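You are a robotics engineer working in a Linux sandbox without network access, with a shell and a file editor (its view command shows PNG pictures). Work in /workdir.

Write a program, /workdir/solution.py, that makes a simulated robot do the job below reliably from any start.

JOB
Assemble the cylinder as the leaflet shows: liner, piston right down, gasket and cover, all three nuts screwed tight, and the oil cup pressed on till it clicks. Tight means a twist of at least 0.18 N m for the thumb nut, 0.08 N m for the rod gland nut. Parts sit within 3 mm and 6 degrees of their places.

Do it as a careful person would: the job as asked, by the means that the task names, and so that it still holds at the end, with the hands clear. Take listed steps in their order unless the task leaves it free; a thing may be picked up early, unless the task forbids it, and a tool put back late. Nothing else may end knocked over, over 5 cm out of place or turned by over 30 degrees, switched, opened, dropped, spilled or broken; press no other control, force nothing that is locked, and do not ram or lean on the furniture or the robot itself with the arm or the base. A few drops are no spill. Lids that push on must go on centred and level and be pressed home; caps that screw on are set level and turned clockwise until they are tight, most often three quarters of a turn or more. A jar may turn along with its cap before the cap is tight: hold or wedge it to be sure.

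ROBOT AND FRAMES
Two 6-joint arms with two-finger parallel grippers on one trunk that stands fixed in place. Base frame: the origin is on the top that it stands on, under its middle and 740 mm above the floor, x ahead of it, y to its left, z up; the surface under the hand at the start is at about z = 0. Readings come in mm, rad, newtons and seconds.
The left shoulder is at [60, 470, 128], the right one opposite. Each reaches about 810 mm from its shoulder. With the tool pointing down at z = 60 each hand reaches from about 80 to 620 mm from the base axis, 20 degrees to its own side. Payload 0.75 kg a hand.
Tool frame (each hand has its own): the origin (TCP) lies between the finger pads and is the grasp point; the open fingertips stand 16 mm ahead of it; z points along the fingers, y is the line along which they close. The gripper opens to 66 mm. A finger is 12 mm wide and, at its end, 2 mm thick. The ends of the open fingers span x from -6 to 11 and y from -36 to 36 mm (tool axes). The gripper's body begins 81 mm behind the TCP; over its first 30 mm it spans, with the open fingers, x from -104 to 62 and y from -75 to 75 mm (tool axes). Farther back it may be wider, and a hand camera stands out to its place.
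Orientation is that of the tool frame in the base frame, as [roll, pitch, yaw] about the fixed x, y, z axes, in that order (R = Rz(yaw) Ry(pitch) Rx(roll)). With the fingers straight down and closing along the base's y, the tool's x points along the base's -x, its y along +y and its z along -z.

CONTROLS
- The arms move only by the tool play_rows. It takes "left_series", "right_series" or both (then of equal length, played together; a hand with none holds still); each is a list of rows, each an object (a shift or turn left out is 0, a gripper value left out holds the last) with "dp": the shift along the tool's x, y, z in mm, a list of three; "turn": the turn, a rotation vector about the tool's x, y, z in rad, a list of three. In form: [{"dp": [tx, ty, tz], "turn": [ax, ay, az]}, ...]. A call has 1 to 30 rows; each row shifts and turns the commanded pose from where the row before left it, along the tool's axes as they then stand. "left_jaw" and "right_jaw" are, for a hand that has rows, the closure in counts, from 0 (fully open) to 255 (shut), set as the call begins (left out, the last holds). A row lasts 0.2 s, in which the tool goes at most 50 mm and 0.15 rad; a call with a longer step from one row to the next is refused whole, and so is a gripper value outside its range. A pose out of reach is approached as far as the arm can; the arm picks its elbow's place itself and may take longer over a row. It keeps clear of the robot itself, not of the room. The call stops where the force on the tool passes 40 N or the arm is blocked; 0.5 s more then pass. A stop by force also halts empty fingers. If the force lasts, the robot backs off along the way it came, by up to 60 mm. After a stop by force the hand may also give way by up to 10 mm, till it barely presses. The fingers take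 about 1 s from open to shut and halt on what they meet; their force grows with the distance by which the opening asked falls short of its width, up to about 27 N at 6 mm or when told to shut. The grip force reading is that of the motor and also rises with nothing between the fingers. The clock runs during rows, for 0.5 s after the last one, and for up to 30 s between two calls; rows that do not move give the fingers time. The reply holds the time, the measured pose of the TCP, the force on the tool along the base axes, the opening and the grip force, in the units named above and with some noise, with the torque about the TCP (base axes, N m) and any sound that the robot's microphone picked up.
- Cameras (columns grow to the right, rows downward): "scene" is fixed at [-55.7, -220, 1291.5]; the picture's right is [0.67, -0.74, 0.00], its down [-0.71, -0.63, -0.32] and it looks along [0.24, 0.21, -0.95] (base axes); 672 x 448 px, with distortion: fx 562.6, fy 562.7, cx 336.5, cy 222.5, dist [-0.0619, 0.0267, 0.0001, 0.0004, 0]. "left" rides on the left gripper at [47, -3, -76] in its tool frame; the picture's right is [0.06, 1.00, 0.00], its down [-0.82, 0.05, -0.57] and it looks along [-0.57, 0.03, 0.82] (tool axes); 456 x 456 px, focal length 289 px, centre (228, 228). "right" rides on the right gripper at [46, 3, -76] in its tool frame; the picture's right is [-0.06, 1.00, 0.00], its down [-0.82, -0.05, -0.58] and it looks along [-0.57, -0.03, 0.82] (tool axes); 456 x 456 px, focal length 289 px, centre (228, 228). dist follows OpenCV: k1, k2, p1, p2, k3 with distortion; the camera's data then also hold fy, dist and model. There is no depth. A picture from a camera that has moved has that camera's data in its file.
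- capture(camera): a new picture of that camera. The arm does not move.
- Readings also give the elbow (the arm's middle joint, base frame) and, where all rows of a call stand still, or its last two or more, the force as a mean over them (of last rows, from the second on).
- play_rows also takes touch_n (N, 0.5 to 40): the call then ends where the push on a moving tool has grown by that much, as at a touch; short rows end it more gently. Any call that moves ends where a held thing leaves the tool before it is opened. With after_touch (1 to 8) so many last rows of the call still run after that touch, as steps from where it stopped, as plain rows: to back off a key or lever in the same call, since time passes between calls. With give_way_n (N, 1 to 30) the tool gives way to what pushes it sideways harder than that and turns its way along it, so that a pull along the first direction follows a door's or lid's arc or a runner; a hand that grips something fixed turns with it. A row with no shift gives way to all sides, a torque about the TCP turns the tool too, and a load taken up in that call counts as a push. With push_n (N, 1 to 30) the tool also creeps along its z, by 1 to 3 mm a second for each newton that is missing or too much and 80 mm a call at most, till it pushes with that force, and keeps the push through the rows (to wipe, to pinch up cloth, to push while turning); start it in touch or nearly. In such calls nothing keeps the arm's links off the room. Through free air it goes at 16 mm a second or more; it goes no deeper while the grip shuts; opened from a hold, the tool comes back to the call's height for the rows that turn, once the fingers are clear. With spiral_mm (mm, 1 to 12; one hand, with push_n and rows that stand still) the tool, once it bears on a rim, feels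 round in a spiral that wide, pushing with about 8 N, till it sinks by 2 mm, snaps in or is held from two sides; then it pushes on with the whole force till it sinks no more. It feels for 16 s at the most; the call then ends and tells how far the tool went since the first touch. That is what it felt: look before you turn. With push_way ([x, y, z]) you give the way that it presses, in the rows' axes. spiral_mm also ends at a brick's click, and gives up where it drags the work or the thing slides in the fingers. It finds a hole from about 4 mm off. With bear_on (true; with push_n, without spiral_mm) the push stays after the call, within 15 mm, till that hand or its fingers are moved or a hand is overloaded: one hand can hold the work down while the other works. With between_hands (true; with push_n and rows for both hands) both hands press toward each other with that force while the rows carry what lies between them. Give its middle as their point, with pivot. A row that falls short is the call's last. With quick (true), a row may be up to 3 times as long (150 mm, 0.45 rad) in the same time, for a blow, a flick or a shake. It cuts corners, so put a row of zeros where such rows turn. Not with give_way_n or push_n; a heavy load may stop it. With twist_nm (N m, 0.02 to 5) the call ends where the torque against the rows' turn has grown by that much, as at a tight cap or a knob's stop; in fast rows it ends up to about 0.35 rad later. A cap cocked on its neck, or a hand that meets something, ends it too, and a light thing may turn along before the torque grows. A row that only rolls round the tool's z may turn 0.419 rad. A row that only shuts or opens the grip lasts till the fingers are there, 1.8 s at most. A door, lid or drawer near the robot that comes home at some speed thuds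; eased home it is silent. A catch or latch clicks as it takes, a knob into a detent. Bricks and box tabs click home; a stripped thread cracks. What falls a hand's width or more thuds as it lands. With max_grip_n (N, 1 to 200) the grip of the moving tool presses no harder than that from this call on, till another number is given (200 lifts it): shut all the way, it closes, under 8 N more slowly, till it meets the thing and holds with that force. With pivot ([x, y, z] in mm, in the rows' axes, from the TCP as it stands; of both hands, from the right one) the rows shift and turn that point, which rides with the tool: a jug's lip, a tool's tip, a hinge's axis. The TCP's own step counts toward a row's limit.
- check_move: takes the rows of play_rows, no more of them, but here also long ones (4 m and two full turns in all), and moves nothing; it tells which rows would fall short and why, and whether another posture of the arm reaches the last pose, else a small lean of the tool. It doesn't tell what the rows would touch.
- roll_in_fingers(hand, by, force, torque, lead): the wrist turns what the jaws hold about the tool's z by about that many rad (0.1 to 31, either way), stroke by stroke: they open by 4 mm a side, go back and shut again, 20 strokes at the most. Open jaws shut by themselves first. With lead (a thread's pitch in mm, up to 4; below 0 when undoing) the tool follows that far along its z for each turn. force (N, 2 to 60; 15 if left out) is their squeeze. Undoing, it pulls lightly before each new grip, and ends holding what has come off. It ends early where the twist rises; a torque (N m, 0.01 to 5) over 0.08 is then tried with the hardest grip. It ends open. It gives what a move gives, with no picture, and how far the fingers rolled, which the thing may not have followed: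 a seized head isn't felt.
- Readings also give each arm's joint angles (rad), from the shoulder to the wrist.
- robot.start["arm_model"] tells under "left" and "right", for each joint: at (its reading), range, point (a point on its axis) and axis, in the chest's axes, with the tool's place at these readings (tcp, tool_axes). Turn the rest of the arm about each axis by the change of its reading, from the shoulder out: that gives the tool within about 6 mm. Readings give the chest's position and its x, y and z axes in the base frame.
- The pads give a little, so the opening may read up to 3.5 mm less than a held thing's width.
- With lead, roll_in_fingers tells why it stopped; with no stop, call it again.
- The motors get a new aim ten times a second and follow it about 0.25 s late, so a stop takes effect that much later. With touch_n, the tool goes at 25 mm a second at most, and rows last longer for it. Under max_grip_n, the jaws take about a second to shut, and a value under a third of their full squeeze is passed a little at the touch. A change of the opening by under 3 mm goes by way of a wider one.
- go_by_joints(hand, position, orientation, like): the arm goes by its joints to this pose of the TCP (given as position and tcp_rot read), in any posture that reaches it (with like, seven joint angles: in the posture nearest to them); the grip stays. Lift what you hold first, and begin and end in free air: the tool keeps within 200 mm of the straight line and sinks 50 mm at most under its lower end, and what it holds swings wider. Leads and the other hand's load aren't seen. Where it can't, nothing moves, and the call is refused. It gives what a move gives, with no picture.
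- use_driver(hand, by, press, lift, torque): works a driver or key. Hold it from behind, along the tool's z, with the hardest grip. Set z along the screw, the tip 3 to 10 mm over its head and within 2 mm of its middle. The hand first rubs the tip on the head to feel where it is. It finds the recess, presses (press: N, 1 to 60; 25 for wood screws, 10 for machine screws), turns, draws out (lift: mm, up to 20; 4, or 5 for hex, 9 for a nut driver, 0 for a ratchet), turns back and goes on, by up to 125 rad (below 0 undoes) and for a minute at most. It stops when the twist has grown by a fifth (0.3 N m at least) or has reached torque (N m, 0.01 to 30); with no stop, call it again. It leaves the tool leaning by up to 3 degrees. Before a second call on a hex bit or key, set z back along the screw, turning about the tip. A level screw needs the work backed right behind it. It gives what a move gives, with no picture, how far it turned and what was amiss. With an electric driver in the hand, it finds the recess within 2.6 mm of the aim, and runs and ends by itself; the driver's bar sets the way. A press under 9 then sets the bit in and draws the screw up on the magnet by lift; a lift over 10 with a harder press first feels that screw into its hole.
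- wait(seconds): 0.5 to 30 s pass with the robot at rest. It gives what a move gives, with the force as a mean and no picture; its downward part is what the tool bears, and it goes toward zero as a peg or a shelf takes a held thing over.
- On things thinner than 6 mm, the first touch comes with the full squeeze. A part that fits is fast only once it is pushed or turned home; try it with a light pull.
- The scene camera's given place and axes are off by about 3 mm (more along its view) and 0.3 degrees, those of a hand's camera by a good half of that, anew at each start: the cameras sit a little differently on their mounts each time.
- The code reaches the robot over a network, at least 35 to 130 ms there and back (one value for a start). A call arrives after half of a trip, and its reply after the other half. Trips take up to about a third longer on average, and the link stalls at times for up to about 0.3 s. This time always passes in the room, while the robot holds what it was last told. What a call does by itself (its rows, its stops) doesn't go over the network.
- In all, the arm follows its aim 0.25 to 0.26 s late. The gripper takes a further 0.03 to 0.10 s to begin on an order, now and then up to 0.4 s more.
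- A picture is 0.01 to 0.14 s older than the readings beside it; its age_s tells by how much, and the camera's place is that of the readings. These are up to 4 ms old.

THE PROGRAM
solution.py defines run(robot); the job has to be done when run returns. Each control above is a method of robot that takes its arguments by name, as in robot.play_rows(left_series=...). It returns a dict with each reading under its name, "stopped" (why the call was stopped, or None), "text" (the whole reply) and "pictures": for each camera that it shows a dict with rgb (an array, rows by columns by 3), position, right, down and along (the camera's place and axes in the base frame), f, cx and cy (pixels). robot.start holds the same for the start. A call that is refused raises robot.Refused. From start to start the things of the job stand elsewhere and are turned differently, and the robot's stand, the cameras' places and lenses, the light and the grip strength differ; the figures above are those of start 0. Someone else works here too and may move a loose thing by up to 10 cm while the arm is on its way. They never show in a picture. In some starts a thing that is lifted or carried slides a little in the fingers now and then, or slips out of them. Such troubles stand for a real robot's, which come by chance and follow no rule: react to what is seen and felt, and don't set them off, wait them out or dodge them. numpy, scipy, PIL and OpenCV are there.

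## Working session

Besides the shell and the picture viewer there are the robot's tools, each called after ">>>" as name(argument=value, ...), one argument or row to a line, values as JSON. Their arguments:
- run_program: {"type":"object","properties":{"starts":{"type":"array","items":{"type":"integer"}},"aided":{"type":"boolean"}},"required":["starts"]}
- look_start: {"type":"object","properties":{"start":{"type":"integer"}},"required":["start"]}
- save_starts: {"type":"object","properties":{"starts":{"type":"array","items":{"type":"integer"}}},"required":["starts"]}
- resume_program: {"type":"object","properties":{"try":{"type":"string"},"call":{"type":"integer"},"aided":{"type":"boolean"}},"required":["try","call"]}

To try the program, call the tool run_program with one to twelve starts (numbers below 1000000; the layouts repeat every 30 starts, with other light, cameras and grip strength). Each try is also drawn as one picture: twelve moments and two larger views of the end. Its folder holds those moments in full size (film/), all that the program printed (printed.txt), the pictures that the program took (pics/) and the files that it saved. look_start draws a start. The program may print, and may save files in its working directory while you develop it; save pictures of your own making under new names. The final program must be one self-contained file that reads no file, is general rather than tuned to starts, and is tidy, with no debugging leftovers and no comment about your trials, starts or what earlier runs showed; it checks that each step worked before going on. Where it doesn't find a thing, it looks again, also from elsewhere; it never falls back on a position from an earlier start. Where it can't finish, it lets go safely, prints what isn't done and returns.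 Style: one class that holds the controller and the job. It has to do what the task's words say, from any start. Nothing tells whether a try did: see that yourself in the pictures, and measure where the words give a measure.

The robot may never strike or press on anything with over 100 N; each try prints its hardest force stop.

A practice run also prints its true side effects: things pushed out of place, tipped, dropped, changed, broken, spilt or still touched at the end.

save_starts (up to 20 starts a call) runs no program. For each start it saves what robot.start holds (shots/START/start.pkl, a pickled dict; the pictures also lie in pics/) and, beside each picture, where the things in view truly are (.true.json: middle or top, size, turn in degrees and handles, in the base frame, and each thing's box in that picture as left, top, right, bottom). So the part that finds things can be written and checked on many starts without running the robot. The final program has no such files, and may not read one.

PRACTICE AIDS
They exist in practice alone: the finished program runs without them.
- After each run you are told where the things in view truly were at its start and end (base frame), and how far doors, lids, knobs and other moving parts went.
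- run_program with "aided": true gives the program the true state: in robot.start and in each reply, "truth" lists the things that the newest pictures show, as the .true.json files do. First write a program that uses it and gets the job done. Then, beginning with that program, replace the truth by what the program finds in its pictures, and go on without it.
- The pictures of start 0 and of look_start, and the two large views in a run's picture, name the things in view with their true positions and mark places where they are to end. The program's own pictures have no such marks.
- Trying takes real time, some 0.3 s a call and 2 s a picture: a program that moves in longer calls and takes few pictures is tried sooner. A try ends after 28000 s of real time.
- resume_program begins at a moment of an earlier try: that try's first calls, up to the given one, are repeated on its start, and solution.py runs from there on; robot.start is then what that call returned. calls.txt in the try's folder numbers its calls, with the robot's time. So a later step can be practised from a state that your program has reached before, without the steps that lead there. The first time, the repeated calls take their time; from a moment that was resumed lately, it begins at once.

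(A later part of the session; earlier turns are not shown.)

```bash
cd /workdir && sed -n 150,520p runs/013_start0/printed.txt | grep -v "^       h " | cut -c1-420
```

```text
put 0.8817742126662822 None
 169.6 hover      [2.91 0.57 -1.09 | 0.61 -0.00 0.05] F [-6.2 13.3 -3.4] gap 54.8 26.7 
   look 18 hover score 0.78 n 112 [-0.23 0.05 0.12 | -0.00 -0.01 0.04]
   grip 0.92 116 [0.05 -0.63 -0.64 | 0.87 0.20 -0.42] [0.05 0.05 0.13]
   look 19 e+8 score 0.67 n 103 [-0.15 0.29 -0.02 | 0.01 -0.05 0.06]
   grip 0.31 109 [-0.81 0.06 -0.31 | 0.03 1.64 -0.53] [0.09 0.11 0.22]
   look 20 obs score 0.83 n 418 [-0.23 -0.78 -0.22 | -0.13 -0.08 -0.10]
   obs sees 0.48 [1.20 0.32 0.57 | -2.13 0.10 -0.86]
      in h 18.9 [-0.71  0.13] [ 0.98  0.27 -0.1 ] F [ 2.8 -5.9 -2.6]
      in h 19.0 [-1.62  0.82] [ 1.17  0.63 -0.2 ] F [  6.1 -10.6  -0.7]
      in h 18.8 [-1.87  1.03] [ 1.29  0.73 -0.25] F [  5.9 -10.    0.5]
      in h 16.0 [-1.48 -0.01] [ 1.16  0.63 -0.23] F [  6.2 -10.7  -0.3]
      in h 16.3 [-0.66  1.02] [ 1.4   0.83 -0.21] F [ 5.5 -9.8 -0.7]
      in h 13.7 [-0.07 -0.42] [ 1.27  0.74 -0.3 ] F [  4.7 -10.6  -0.1]
      in h 9.1 [ 0.12 -0.21] [ 1.67  0.83 -0.41] F [ 5.2 -7.5 -2.5]
      in h 9.1 [ 0.57 -0.73] [ 1.45  0.85 -0.06] F [ 3.8 -6.1 -2.1]
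      in h 8.2 [-0.4  -0.12] [ 1.81  1.2  -0.18] F [ 6.  -9.7  0.2]
      in h 8.0 [-0.75 -0.01] [ 1.93  1.25 -0.22] F [  6.2 -11.4   0.5]
      in h 7.2 [-2.    0.32] [ 2.34  1.44 -0.34] F [  6.7 -10.7   1. ]
   look 21 down score 0.68 n 120 [0.59 0.47 0.12 | -0.05 -0.07 0.23]
   grip 0.37 106 [-0.44 -0.40 -3.98 | -0.06 1.06 -1.05] [0.08 0.09 0.19]
 208.4 open        F [ 4.3 -9.6  0.2] gap 64.5 0.0 
   look 22 after score 0.77 n 179 [-0.33 -0.23 -0.31 | -0.01 -0.01 0.04]
   placed 0.47 91 [0.14 -0.19 -0.73 | -1.04 -1.71 0.69]
cover 1.6393718777097601 None
 215.5 stand      [-0.51 -0.79 1.96 | -0.37 0.21 -0.09] F [ 8.9 -5.4 -0.5] gap 64.4 0.1 
   look 23 pre score 0.79 n 291 [-0.38 0.61 0.28 | 0.02 -0.08 -0.01]
   part 0.88 157 [0.47 0.40 0.03 | -0.13 -0.05 -0.32]
 217.3 near       [1.40 0.87 2.16 | -0.21 -0.04 0.57] F [0.1 1.  3.9] gap 64.4 0.1 
 222.6 settled    [-0.36 0.53 0.55 | 0.10 0.09 -0.14] F [0.5 1.2 3.5] gap 64.4 0.1 
 224.3 shut       [0.36 0.68 0.35 | -0.01 -0.01 0.13] F [0.1 1.3 6.4] gap 55.3 27.1 
 226.3 lift       [-3.94 2.16 -7.61 | 0.35 0.96 -0.22] F [ 1.1 -0.6 -8.9] gap 55.3 26.8 
put 0.8375551780978365 None
 230.4 hover      [2.44 0.22 -0.87 | 0.87 -0.95 0.14] F [-6.  13.6 -7.1] gap 55.3 26.9 
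   look 24 hover score 0.82 n 107 [-0.15 -0.09 -0.27 | -0.06 0.12 0.06]
   grip 0.83 153 [0.27 0.44 -0.39 | -0.07 0.24 -0.22] [0.06 0.05 0.11]
   look 25 e+8 score 0.76 n 101 [-0.32 -0.12 0.11 | -0.01 -0.02 0.09]
   grip 0.83 152 [-0.04 0.02 0.07 | 0.00 -0.04 0.03] [0.07 0.05 0.11]
   look 26 obs score 0.81 n 360 [-0.05 -0.22 0.13 | -0.06 -0.01 -0.02]
   obs sees 0.81 [-0.32 0.03 -0.22 | -0.13 0.11 0.49]
      in h 43.3 [ 0.17 -0.2 ] [ 0.15 -0.13 -0.05] F [  5.9 -11.   -2.7]
      in h 42.7 [-0.88  0.36] [ 0.44  0.12 -0.17] F [  8.3 -14.3  -0.2]
      in h 40.9 [-1.63  0.24] [ 0.51  0.45 -0.2 ] F [  7.2 -14.8  -0.8]
      in h 37.9 [-1.16 -0.41] [ 0.39  0.46 -0.22] F [  7.  -15.6  -0.8]
      in h 37.1 [-0.31  0.3 ] [ 0.45  0.56 -0.16] F [  6.8 -14.2  -0.5]
      in h 35.7 [0.39 0.23] [ 0.55  0.45 -0.25] F [  7.6 -15.8  -0.5]
      in h 35.1 [-0.44  0.38] [1.51 0.96 0.04] F [  6.3 -12.7  -0.2]
      in h 35.0 [-0.95  0.77] [ 1.78  0.79 -0.09] F [ 3.7 -5.3  3.9]
      in h 34.9 [-0.84  0.73] [ 1.67  0.85 -0.1 ] F [-0.6  0.1  5.6]
   look 27 down score 0.79 n 110 [-0.07 0.03 -0.12 | 0.00 -0.04 0.06]
   grip 0.83 151 [-0.19 0.06 0.18 | 0.03 -0.94 0.14] [0.07 0.05 0.11]
 253.3 open        F [-3.2  5.3 -0.4] gap 64.4 0.6 
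   look 28 after score 0.76 n 172 [0.25 -0.01 -0.22 | -0.07 0.05 0.01]
   placed 0.32 127 [0.15 0.16 0.75 | 1.07 -1.10 0.30]
thumb nut 0.08870812591780504 None
 264.2 stand      [-1.60 1.29 -1.07 | 0.00 -0.20 0.34] F [-4.8 -5.8 -1.3] gap 66.0 0.0 
   look 29 pre score 0.82 n 163 [-0.05 0.33 0.12 | 0.06 0.05 0.02]
   part 0.85 59 [0.26 -0.21 -0.17 | -0.02 -0.04 -0.00]
 266.0 near       [0.46 0.30 2.12 | 0.07 0.18 0.11] F [0.2 0.6 3.9] gap 47.2 0.0 
 273.6 settled    [-0.38 0.07 -0.90 | 0.13 0.09 0.26] F [ 5.6  7.7 -0.9] gap 47.2 0.0 
 275.0 shut       [-0.09 -0.34 -0.70 | 0.14 0.09 0.14] F [2.9 4.7 0.4] gap 24.7 26.5 
 277.0 lift       [-0.22 -1.30 -3.67 | -0.47 0.47 -0.59] F [ 0.9  1.4 -6.7] gap 24.7 26.9 
put 0.19246001237812457 None
 284.4 hover      [-1.24 2.69 3.73 | 0.47 -0.71 0.22] F [-0.2  0.1  2.9] gap 24.7 26.5 
   look 30 hover score 0.78 n 117 [0.47 -0.00 -0.35 | 0.07 0.09 -0.05]
   grip 0.86 59 [0.34 -0.14 -0.29 | 0.30 1.43 -0.04] [0.26 0.25 0.36]
   look 31 e+8 score 0.72 n 119 [0.01 0.22 -0.03 | -0.13 -0.01 -0.09]
   grip 0.82 59 [-0.08 -0.05 0.12 | 0.17 -0.01 -0.03] [0.28 0.26 0.37]
      in h 9.9 [ 0.08 -0.31] [ 1.35 -0.56  0.16] F [ -6.1 -12.1  -3.8]
      in h 6.7 [0.35 0.11] [ 1.75 -0.92 -0.11] F [ -6.2 -11.2  -0.9]
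      in h 6.7 [0.35 0.11] [ 1.75 -0.92 -0.11] F [ -6.1 -13.5   0.8]
      in h 6.7 [0.35 0.01] [ 1.75 -0.92 -0.11] F [-1.2 -6.7  5.5]
   look 32 down score 0.76 n 112 [-0.33 0.30 0.12 | -0.09 -0.07 -0.10]
   grip 0.85 59 [0.09 -0.01 0.24 | 0.06 -0.13 -0.01] [0.26 0.26 0.36]
0]]
stopped: the force on the tool changed by as much as was asked; the commanded pose is now the measured one
fingers rolled: 2.845
strokes: 3 the force on the tool changed by as much as was asked; the commanded pose is now the measured one
 348.2 rolled     [0.70 1.05 28.23 | -1.41 1.79 -170.34] F [-2.7 -4.9 -4. ] gap 65.7 0.1 the force on the tool changed by as much as was asked; the c
   look 33 rolled score 0.72 n 239 [-0.68 0.07 -0.31 | -0.02 -0.00 0.13]
   nut 0.91 [0.12 0.60 6.99 | 0.17 0.31 -0.00]
0]]
fingers rolled: 0.0
strokes: 0
stopped: the jaws are shut, and hold nothing the jaws are shut, and hold nothing
 353.1 rolled     [1.67 1.27 25.85 | -1.11 1.80 -170.41] F [ 4.3 11.1  0.9] gap 0.0 0.1 the jaws are shut, and hold nothing
   look 34 rolled score 0.73 n 185 [0.23 -0.30 -0.05 | -0.06 0.05 0.04]
   nut 0.93 [0.41 0.88 8.58 | 0.83 -0.10 0.00]
0]]
fingers rolled: 0.0
strokes: 0
stopped: the jaws are shut, and hold nothing the jaws are shut, and hold nothing
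 355.5 rolled     [1.48 1.38 26.25 | -1.00 1.97 -170.41] F [4.  8.6 0.9] gap 0.0 0.0 the jaws are shut, and hold nothing
   look 35 rolled score 0.72 n 186 [0.11 -0.08 -0.10 | -0.05 0.04 0.02]
   nut 0.92 [0.38 0.98 8.69 | 0.82 -0.05 0.00]
 357.2 open        F [ 7.1 13.4  2.5] gap 33.2 0.1 
   look 36 after score 0.77 n 282 [0.09 -0.31 -0.55 | -0.16 -0.11 0.12]
   placed 0.92 58 [0.30 0.16 6.02 | 0.03 -0.61 0.00]
thumb nut 0.0995052509051849 None
 367.5 stand      [-0.52 1.00 0.39 | 0.27 0.13 0.09] F [ 5.4  6.9 -0.7] gap 65.9 0.1 
   look 37 pre score 0.79 n 173 [0.16 0.49 0.40 | 0.10 0.10 0.16]
   part 0.85 59 [0.13 -0.50 -0.25 | -0.03 -0.04 -0.00]
 369.3 near       [1.34 -0.46 1.26 | 0.38 0.00 0.36] F [0.1 2.  4.2] gap 47.1 0.0 
 375.6 settled    [-0.24 -0.44 -0.12 | -0.09 0.19 0.03] F [-1.  -1.1  2.2] gap 47.1 0.0 
 376.9 shut       [0.24 -0.23 -0.12 | 0.05 0.08 -0.02] F [0.9 1.9 4.9] gap 25.0 27.0 
 378.9 lift       [0.07 -1.45 -2.51 | -0.35 0.13 -0.24] F [ 1.5  1.5 -6.7] gap 25.0 26.9 
put 0.09042487439542651 None
 382.1 hover      [0.93 -1.07 1.45 | 0.39 -0.11 -0.01] F [-5.4 -8.9 -4.5] gap 25.0 27.3 
   look 38 hover score 0.80 n 212 [0.40 0.92 -0.54 | 0.22 -0.22 0.05]
   grip 0.85 63 [0.49 -0.27 -0.15 | 0.09 1.91 0.05] [0.25 0.25 0.35]
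   look 39 e+8 score 0.77 n 183 [1.23 0.36 0.07 | 0.01 -0.18 -0.11]
   grip 0.42 53 [3.52 0.08 -3.13 | 0.24 0.38 -0.04] [0.28 0.45 0.46]
      in h 9.3 [-0.32  0.8 ] [-0.03  0.05  0.09] F [ 3.7  6.2 -1.8]
      in h 7.3 [-0.55  0.8 ] [-0.27  0.19  0.06] F [ 5.7 11.1  0.3]
      in h 5.3 [-1.03  1.2 ] [-0.52  0.46  0.09] F [6.9 9.6 0. ]
      in h 5.3 [-0.99  0.02] [-0.64  0.6   0.14] F [6.4 8.7 0.2]
      in h 2.5 [-0.04  0.95] [-0.67  0.54  0.06] F [6.9 8.9 0.7]
      in h 2.1 [0.   0.91] [-0.78  0.47  0.05] F [3.7 5.7 1.9]
      in h 0.3 [0.16 1.22] [-0.78  0.6   0.16] F [4.1 6.5 2.7]
      in h -0.3 [-0.05  1.02] [-1.26  0.87 -0.39] F [3.3 5.1 3. ]
      in h -1.5 [-0.11  1.21] [-1.52  0.89 -0.19] F [3.  3.5 3.1]
      in h -3.2 [-0.3   1.37] [-1.62  0.95 -0.04] F [-0.4 -3.4  1.6]
   look 40 down score 0.76 n 178 [-0.39 0.68 0.71 | -0.03 0.09 0.06]
   grip 0.39 47 [2.98 -0.19 -0.38 | -0.03 1.62 0.06] [0.3  0.54 0.52]
0]]
fingers rolled: 2.618
strokes: 2
stopped: the grip shut on nothing the grip shut on nothing
 463.7 rolled     [7.64 -1.02 -18.11 | 0.76 0.96 -13.02] F [-0.4 -0.5  1. ] gap 14.6 15.1 the grip shut on nothing
   look 41 rolled score 0.82 n 165 [-0.39 0.05 0.39 | -0.05 0.13 0.04]
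   nut 0.37 [0.59 0.61 2.14 | 0.31 0.04 -0.00]
0]]
fingers rolled: 0.332
strokes: 1
stopped: the grip shut on nothing the grip shut on nothing
 479.3 rolled     [13.04 -3.99 -17.27 | 1.94 3.68 -61.01] F [-0.3 -0.9  2.5] gap 0.0 21.3 the grip shut on nothing
   look 42 rolled score 0.80 n 64 [0.27 0.36 -0.19 | 0.19 -0.04 -0.01]
   nut 0.39 [1.52 1.05 -0.50 | 0.16 1.35 0.01]
0]]
fingers rolled: 0.0
strokes: 0
stopped: the jaws are shut, and hold nothing the jaws are shut, and hold nothing
 481.7 rolled     [12.88 -3.97 -17.38 | 1.94 3.67 -61.00] F [-1.1 -0.9  1.6] gap 0.0 21.3 the jaws are shut, and hold nothing
   look 43 rolled score 0.80 n 67 [0.12 0.26 -0.19 | 0.15 -0.01 -0.04]
   nut 0.30 [1.19 1.00 0.40 | 0.09 1.29 0.00]
 483.6 open        F [-0.4  0.7  2.2] gap 33.3 0.0 
   look 44 after score 0.81 n 100 [-0.08 0.81 -0.40 | 0.04 -0.14 0.03]
   placed 0.38 58 [-0.10 -0.78 -1.99 | -0.00 0.33 0.00]
gland nut 0.9732074911143989 None
 493.5 stand      [1.91 1.29 6.12 | 0.64 -0.50 -0.11] F [1.4 0.7 3.9] gap 65.9 0.1 
   look 45 pre score 0.82 n 160 [-0.53 0.34 -0.17 | 0.02 0.04 -0.07]
   part 0.90 57 [0.18 -1.07 0.03 | -0.06 0.06 0.00]
 495.4 near       [-0.52 -0.12 -1.18 | -0.19 0.11 0.37] F [1.3 1.2 2.8] gap 46.0 0.1 
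 500.4 settled    [0.28 0.32 -0.95 | 0.12 0.00 -0.19] F [1.3 2.2 2.3] gap 46.0 0.0 
 501.8 shut       [0.28 0.22 -1.15 | 0.12 0.00 -0.19] F [-2.1 -1.9  2.3] gap 24.1 27.1 
 504.0 lift       [-1.37 -1.58 -3.61 | -0.35 0.38 0.13] F [ 1.   1.2 -6.8] gap 24.1 27.0 
put 0.5402602654269466 None
 508.2 hover      [0.86 0.52 2.05 | -0.09 -0.44 -0.13] F [ -5.  -12.2  -4.2] gap 24.1 27.0 
   look 46 hover score 0.79 n 156 [0.34 0.55 -0.56 | 0.09 0.13 0.00]
   grip 0.87 59 [0.44 -0.12 -0.56 | 0.21 1.17 -0.02] [0.23 0.12 0.35]
   look 47 e+8 score 0.80 n 139 [0.44 0.40 -0.30 | -0.01 0.14 -0.04]
   grip 0.88 59 [-0.01 -0.01 -0.01 | 0.11 0.13 -0.02] [0.22 0.12 0.35]
      in h 25.0 [-0.44 -0.53] [ 1.24 -0.72 -0.05] F [1.6 0.8 0.4]
      in h 22.7 [-0.65 -0.86] [ 1.02 -0.65 -0.08] F [1.9 2.7 3.2]
      in h 22.3 [-0.75 -1.18] [ 0.97 -0.63 -0.08] F [1.4 2.8 2.4]
      in h 19.7 [-1.3  -0.18] [ 1.21 -0.47 -0.09] F [1.2 2.3 3. ]
      in h 17.8 [-0.99 -0.16] [ 1.21 -0.47 -0.05] F [2.2 3.3 2.3]
      in h 12.6 [-0.99  0.29] [ 1.12 -0.38 -0.09] F [2.2 3.1 2.1]
      in h 8.1 [-1.09 -0.21] [ 0.97 -0.27 -0.13] F [1.1 3.1 2.9]
      in h 2.6 [-0.74  0.67] [ 1.   -0.35 -0.05] F [1.8 2.7 1.9]
      in h 1.0 [-0.84  0.44] [ 0.84 -0.29 -0.01] F [1.7 1.5 2.9]
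      in h 0.5 [-0.85 -0.22] [ 0.63 -0.21 -0.08] F [1.7 1.5 3.5]
      in h -4.6 [-0.41  0.77] [ 0.73 -0.25  0.  ] F [2.3 3.5 3.3]
   look 48 down score 0.78 n 145 [0.08 0.19 -0.08 | -0.06 0.10 -0.09]
   grip 0.87 59 [-0.01 0.03 0.10 | -0.06 -0.02 0.01] [0.22 0.12 0.35]
0]]
fingers rolled: 1.431
strokes: 2
stopped: the grip shut on nothing the grip shut on nothing
 554.6 rolled     [2.21 0.26 -4.53 | -0.51 3.00 -98.26] F [0.1 0.7 1.6] gap 0.0 20.9 the grip shut on nothing
   look 49 rolled score 0.48 n 115 [-0.73 1.05 -0.18 | -0.03 -0.07 0.08]
   nut 0.20 [-0.54 0.64 -0.90 | -0.06 -0.00 0.00]
0]]
fingers rolled: 0.0
strokes: 0
stopped: the jaws are shut, and hold nothing the jaws are shut, and hold nothing
 557.0 rolled     [2.21 0.16 -4.83 | -0.51 3.01 -98.37] F [0.4 0.4 2. ] gap 0.0 21.2 the jaws are shut, and hold nothing
   look 50 rolled score 0.48 n 115 [-0.64 1.13 -0.17 | -0.16 -0.04 0.06]
   nut 0.28 [-1.85 0.42 -0.70 | 0.20 -0.41 0.00]
0]]
fingers rolled: 0.0
strokes: 0
stopped: the jaws are shut, and hold nothing the jaws are shut, and hold nothing
 559.4 rolled     [2.21 0.15 -5.03 | -0.51 3.01 -98.37] F [0.4 0.  1.8] gap 0.0 21.6 the jaws are shut, and hold nothing
   look 51 rolled score 0.47 n 115 [-0.66 1.30 -0.02 | -0.10 -0.05 0.07]
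   nut 0.36 [-0.17 1.21 -0.90 | -0.05 0.00 0.00]
 561.1 open        F [2.8 5.6 1.2] gap 32.0 0.1 
   look 52 after score 0.62 n 177 [-0.41 2.55 -0.14 | -0.05 -0.26 -0.19]
   placed 0.47 55 [-0.69 0.84 2.74 | -1.07 -0.36 0.00]
oil cup 0.45845322889234796 None
 571.2 stand      [0.26 1.52 4.99 | 0.45 -0.17 -0.16] F [1.5 0.5 4.3] gap 65.8 0.1 
   look 53 pre score 0.95 n 13 [-0.21 0.03 -0.03 | -0.00 0.01 0.01]
   part 0.85 42 [0.12 -1.78 0.09 | -0.01 0.03 -0.00]
 573.1 near       [-1.68 1.08 -1.02 | 0.29 -0.01 0.35] F [1.3 1.7 3.2] gap 41.0 0.0 
 577.5 settled    [0.22 -0.61 0.49 | -0.16 0.22 0.03] F [ 0.3 -0.5  2.9] gap 41.0 0.0 
 578.9 shut       [0.60 0.11 -0.11 | 0.01 -0.01 0.05] F [1.3 1.7 5. ] gap 18.1 27.2 
 581.0 lift       [-1.90 -1.64 -4.39 | -0.33 0.52 -0.14] F [ 1.3  1.4 -6.3] gap 18.1 26.7 
put 0.6065744940812732 no clear way
 581.0 hover      [184.09 -173.92 -57.10 | -0.16 0.65 35.81] F [ 1.3  1.4 -6.3] gap 18.1 26.7 
   look 54 hover score 0.95 n 13 [-0.16 0.02 -0.03 | -0.00 0.01 0.01]
   grip 0.82 36 [0.36 -0.07 -1.07 | -0.18 0.49 0.02] [0.27 0.22 0.54]
   look 55 e+8 score 0.51 n 119 [0.05 0.65 -0.36 | 0.22 -0.18 -0.09]
   grip 0.82 36 [0.07 0.10 -0.38 | -0.02 -0.24 0.00] [0.28 0.21 0.55]
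      in h 11.7 [ 0.19 -0.18] [ 0.18 -0.06 -0.01] F [-2.9 -6.3 -0.3]
      in h 11.3 [ 0.24 -0.12] [ 0.3  -0.18 -0.01] F [-1.6 -1.9  4.9]
```

View /workdir/runs/013_start0/film.png

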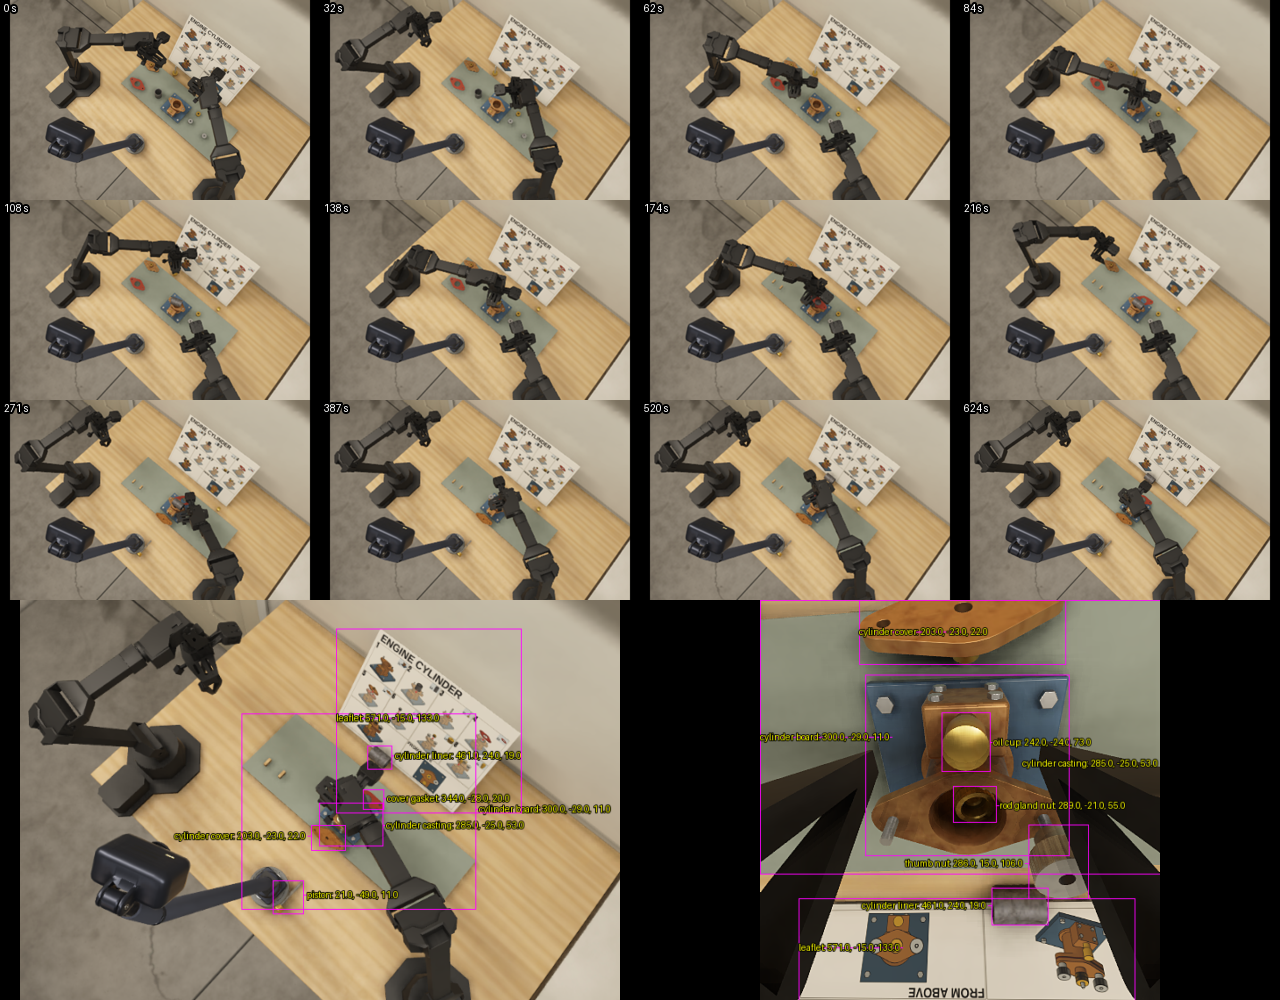

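```bash
cd /workdir && cat build.py mont.py && head -12 runs/013_start0/calls.txt && tail -5 runs/013_start0/calls.txt && grep -n roll_in runs/013_start0/calls.txt | head; ls runs/013_start0 | grep -v "^[dv][0-9]"; python3 - <<'E'
import pickle
s=pickle.load(open('shots/0/start.pkl','rb'))
print(s['arm_model']['left']['range']); print([k for k in s])
E
cat shots/0/pics/*scene.true.json | python3 -c "
import json,sys
for t in json.load(sys.stdin)['things']: print(t)"
```

```text
import glob
open('/workdir/core.py','w').write(''.join(open(f).read() for f in sorted(glob.glob('/workdir/src/*.py'))))
import cv2,numpy as np,sys,glob,os
def mont(files,out,cols=4,scale=1,flip=True,label=True):
    ims=[]
    for f in files:
        im=cv2.imread(f) if isinstance(f,str) else f
        if isinstance(f,str) and flip and 'scene' not in f and 'film' not in f: im=im[::-1,::-1]
        im=cv2.resize(im,None,fx=scale,fy=scale,interpolation=cv2.INTER_CUBIC if scale>1 else cv2.INTER_AREA)
        if label and isinstance(f,str): cv2.putText(im,os.path.basename(f)[:-4],(3,14),0,0.5,(0,255,255),1)
        ims.append(im)
    h=max(i.shape[0] for i in ims);w=max(i.shape[1] for i in ims)
    rows=(len(ims)+cols-1)//cols
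    M=np.zeros((rows*h,cols*w,3),np.uint8)
    for k,i in enumerate(ims): M[k//cols*h:k//cols*h+i.shape[0],k%cols*w:k%cols*w+i.shape[1]]=i
    cv2.imwrite(out,M)
if __name__=='__main__':
    mont(sys.argv[3:],'v/m.png',int(sys.argv[1]),float(sys.argv[2]))
1 3.8 s play_rows
2 7.2 s play_rows
3 7.3 s capture
4 12.1 s play_rows
5 12.2 s capture
6 18.6 s play_rows
7 18.6 s capture
8 23.8 s play_rows
9 27.5 s play_rows
10 27.6 s capture
11 32.1 s play_rows
12 32.2 s capture
401 619.7 s play_rows
402 620.9 s play_rows
403 622.6 s play_rows
404 624.0 s play_rows
405 624.1 s capture
248:248 348.2 s roll_in_fingers
250:250 353.1 s roll_in_fingers
252:252 355.5 s roll_in_fingers
307:307 463.7 s roll_in_fingers
309:309 479.3 s roll_in_fingers
311:311 481.7 s roll_in_fingers
362:362 554.6 s roll_in_fingers
364:364 557.0 s roll_in_fingers
366:366 559.4 s roll_in_fingers
calls.txt
film
film.png
pics
printed.txt
solution.py
[[-3.05433, 3.05433], [-1.81514, 1.22173], [0.0, 0.0], [0.03491, 3.10669], [-3.05433, 3.05433], [-1.8326, 2.19911], [-3.05433, 3.05433]]
['stopped', 'text', 'time', 'left_position', 'left_tcp_rot', 'left_force', 'left_moment', 'left_finger_gap', 'left_gripper_force', 'left_joint angles', 'left_elbow', 'right_position', 'right_tcp_rot', 'right_force', 'right_moment', 'right_finger_gap', 'right_gripper_force', 'right_joint angles', 'right_elbow', 'chest position', 'chest axes', 'pictures', 'arm_model']
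{'name': 'cylinder liner', 'centre': [275.0, 88.0, 37.0], 'size': [38.0, 38.0, 56.0], 'yaw': -18.0, 'tilt': 0, 'foot_top_z': [9.0, 65.0], 'box': [324, 198, 341, 221]}
{'name': 'piston', 'centre': [435.0, 108.0, 50.0], 'size': [30.0, 30.0, 100.0], 'yaw': 26.0, 'tilt': 0, 'foot_top_z': [0.0, 100.0], 'box': [363, 147, 376, 171]}
{'name': 'cover gasket', 'centre': [245.0, 215.0, 22.0], 'size': [104.0, 56.0, 2.0], 'yaw': -90.0, 'tilt': 0, 'foot_top_z': [21.0, 23.0], 'box': [268, 173, 302, 203]}
{'name': 'cylinder cover', 'centre': [378.0, 234.0, 22.0], 'size': [104.0, 56.0, 25.0], 'yaw': 94.0, 'tilt': 0, 'foot_top_z': [9.0, 34.0], 'box': [302, 135, 334, 162]}
{'name': 'thumb nut', 'centre': [276.0, -134.0, 22.0], 'size': [26.0, 26.0, 25.0], 'yaw': 110.0, 'tilt': 0, 'foot_top_z': [9.0, 34.0], 'box': [398, 266, 410, 277]}
{'name': 'thumb nut', 'centre': [264.0, -235.0, 22.0], 'size': [26.0, 26.0, 25.0], 'yaw': 104.0, 'tilt': 0, 'foot_top_z': [9.0, 34.0], 'box': [429, 299, 440, 311]}
{'name': 'rod gland nut', 'centre': [337.0, -139.0, 17.0], 'size': [25.0, 25.0, 15.0], 'yaw': 152.0, 'tilt': 0, 'foot_top_z': [9.0, 24.0], 'box': [416, 250, 427, 262]}
{'name': 'oil cup', 'centre': [429.0, -202.0, 16.0], 'size': [20.0, 20.0, 31.0], 'yaw': -124.0, 'tilt': 0, 'foot_top_z': [0.0, 31.0]}
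{'name': 'cylinder casting', 'centre': [285.0, -30.0, 53.0], 'size': [124.0, 116.0, 87.0], 'yaw': -90.0, 'tilt': 0, 'foot_top_z': [9.0, 96.0], 'box': [337, 208, 407, 277]}
{'name': 'cylinder board', 'centre': [300.0, -30.0, 11.0], 'size': [640.0, 220.0, 21.0], 'yaw': -90.0, 'tilt': 0, 'foot_top_z': [0.0, 21.0], 'box': [248, 134, 510, 364]}
{'name': 'leaflet', 'centre': [571.0, -15.0, 133.0], 'size': [420.0, 193.0, 265.0], 'yaw': -90.0, 'tilt': 0, 'foot_top_z': [0.0, 265.0], 'box': [354, 32, 561, 239]}
```

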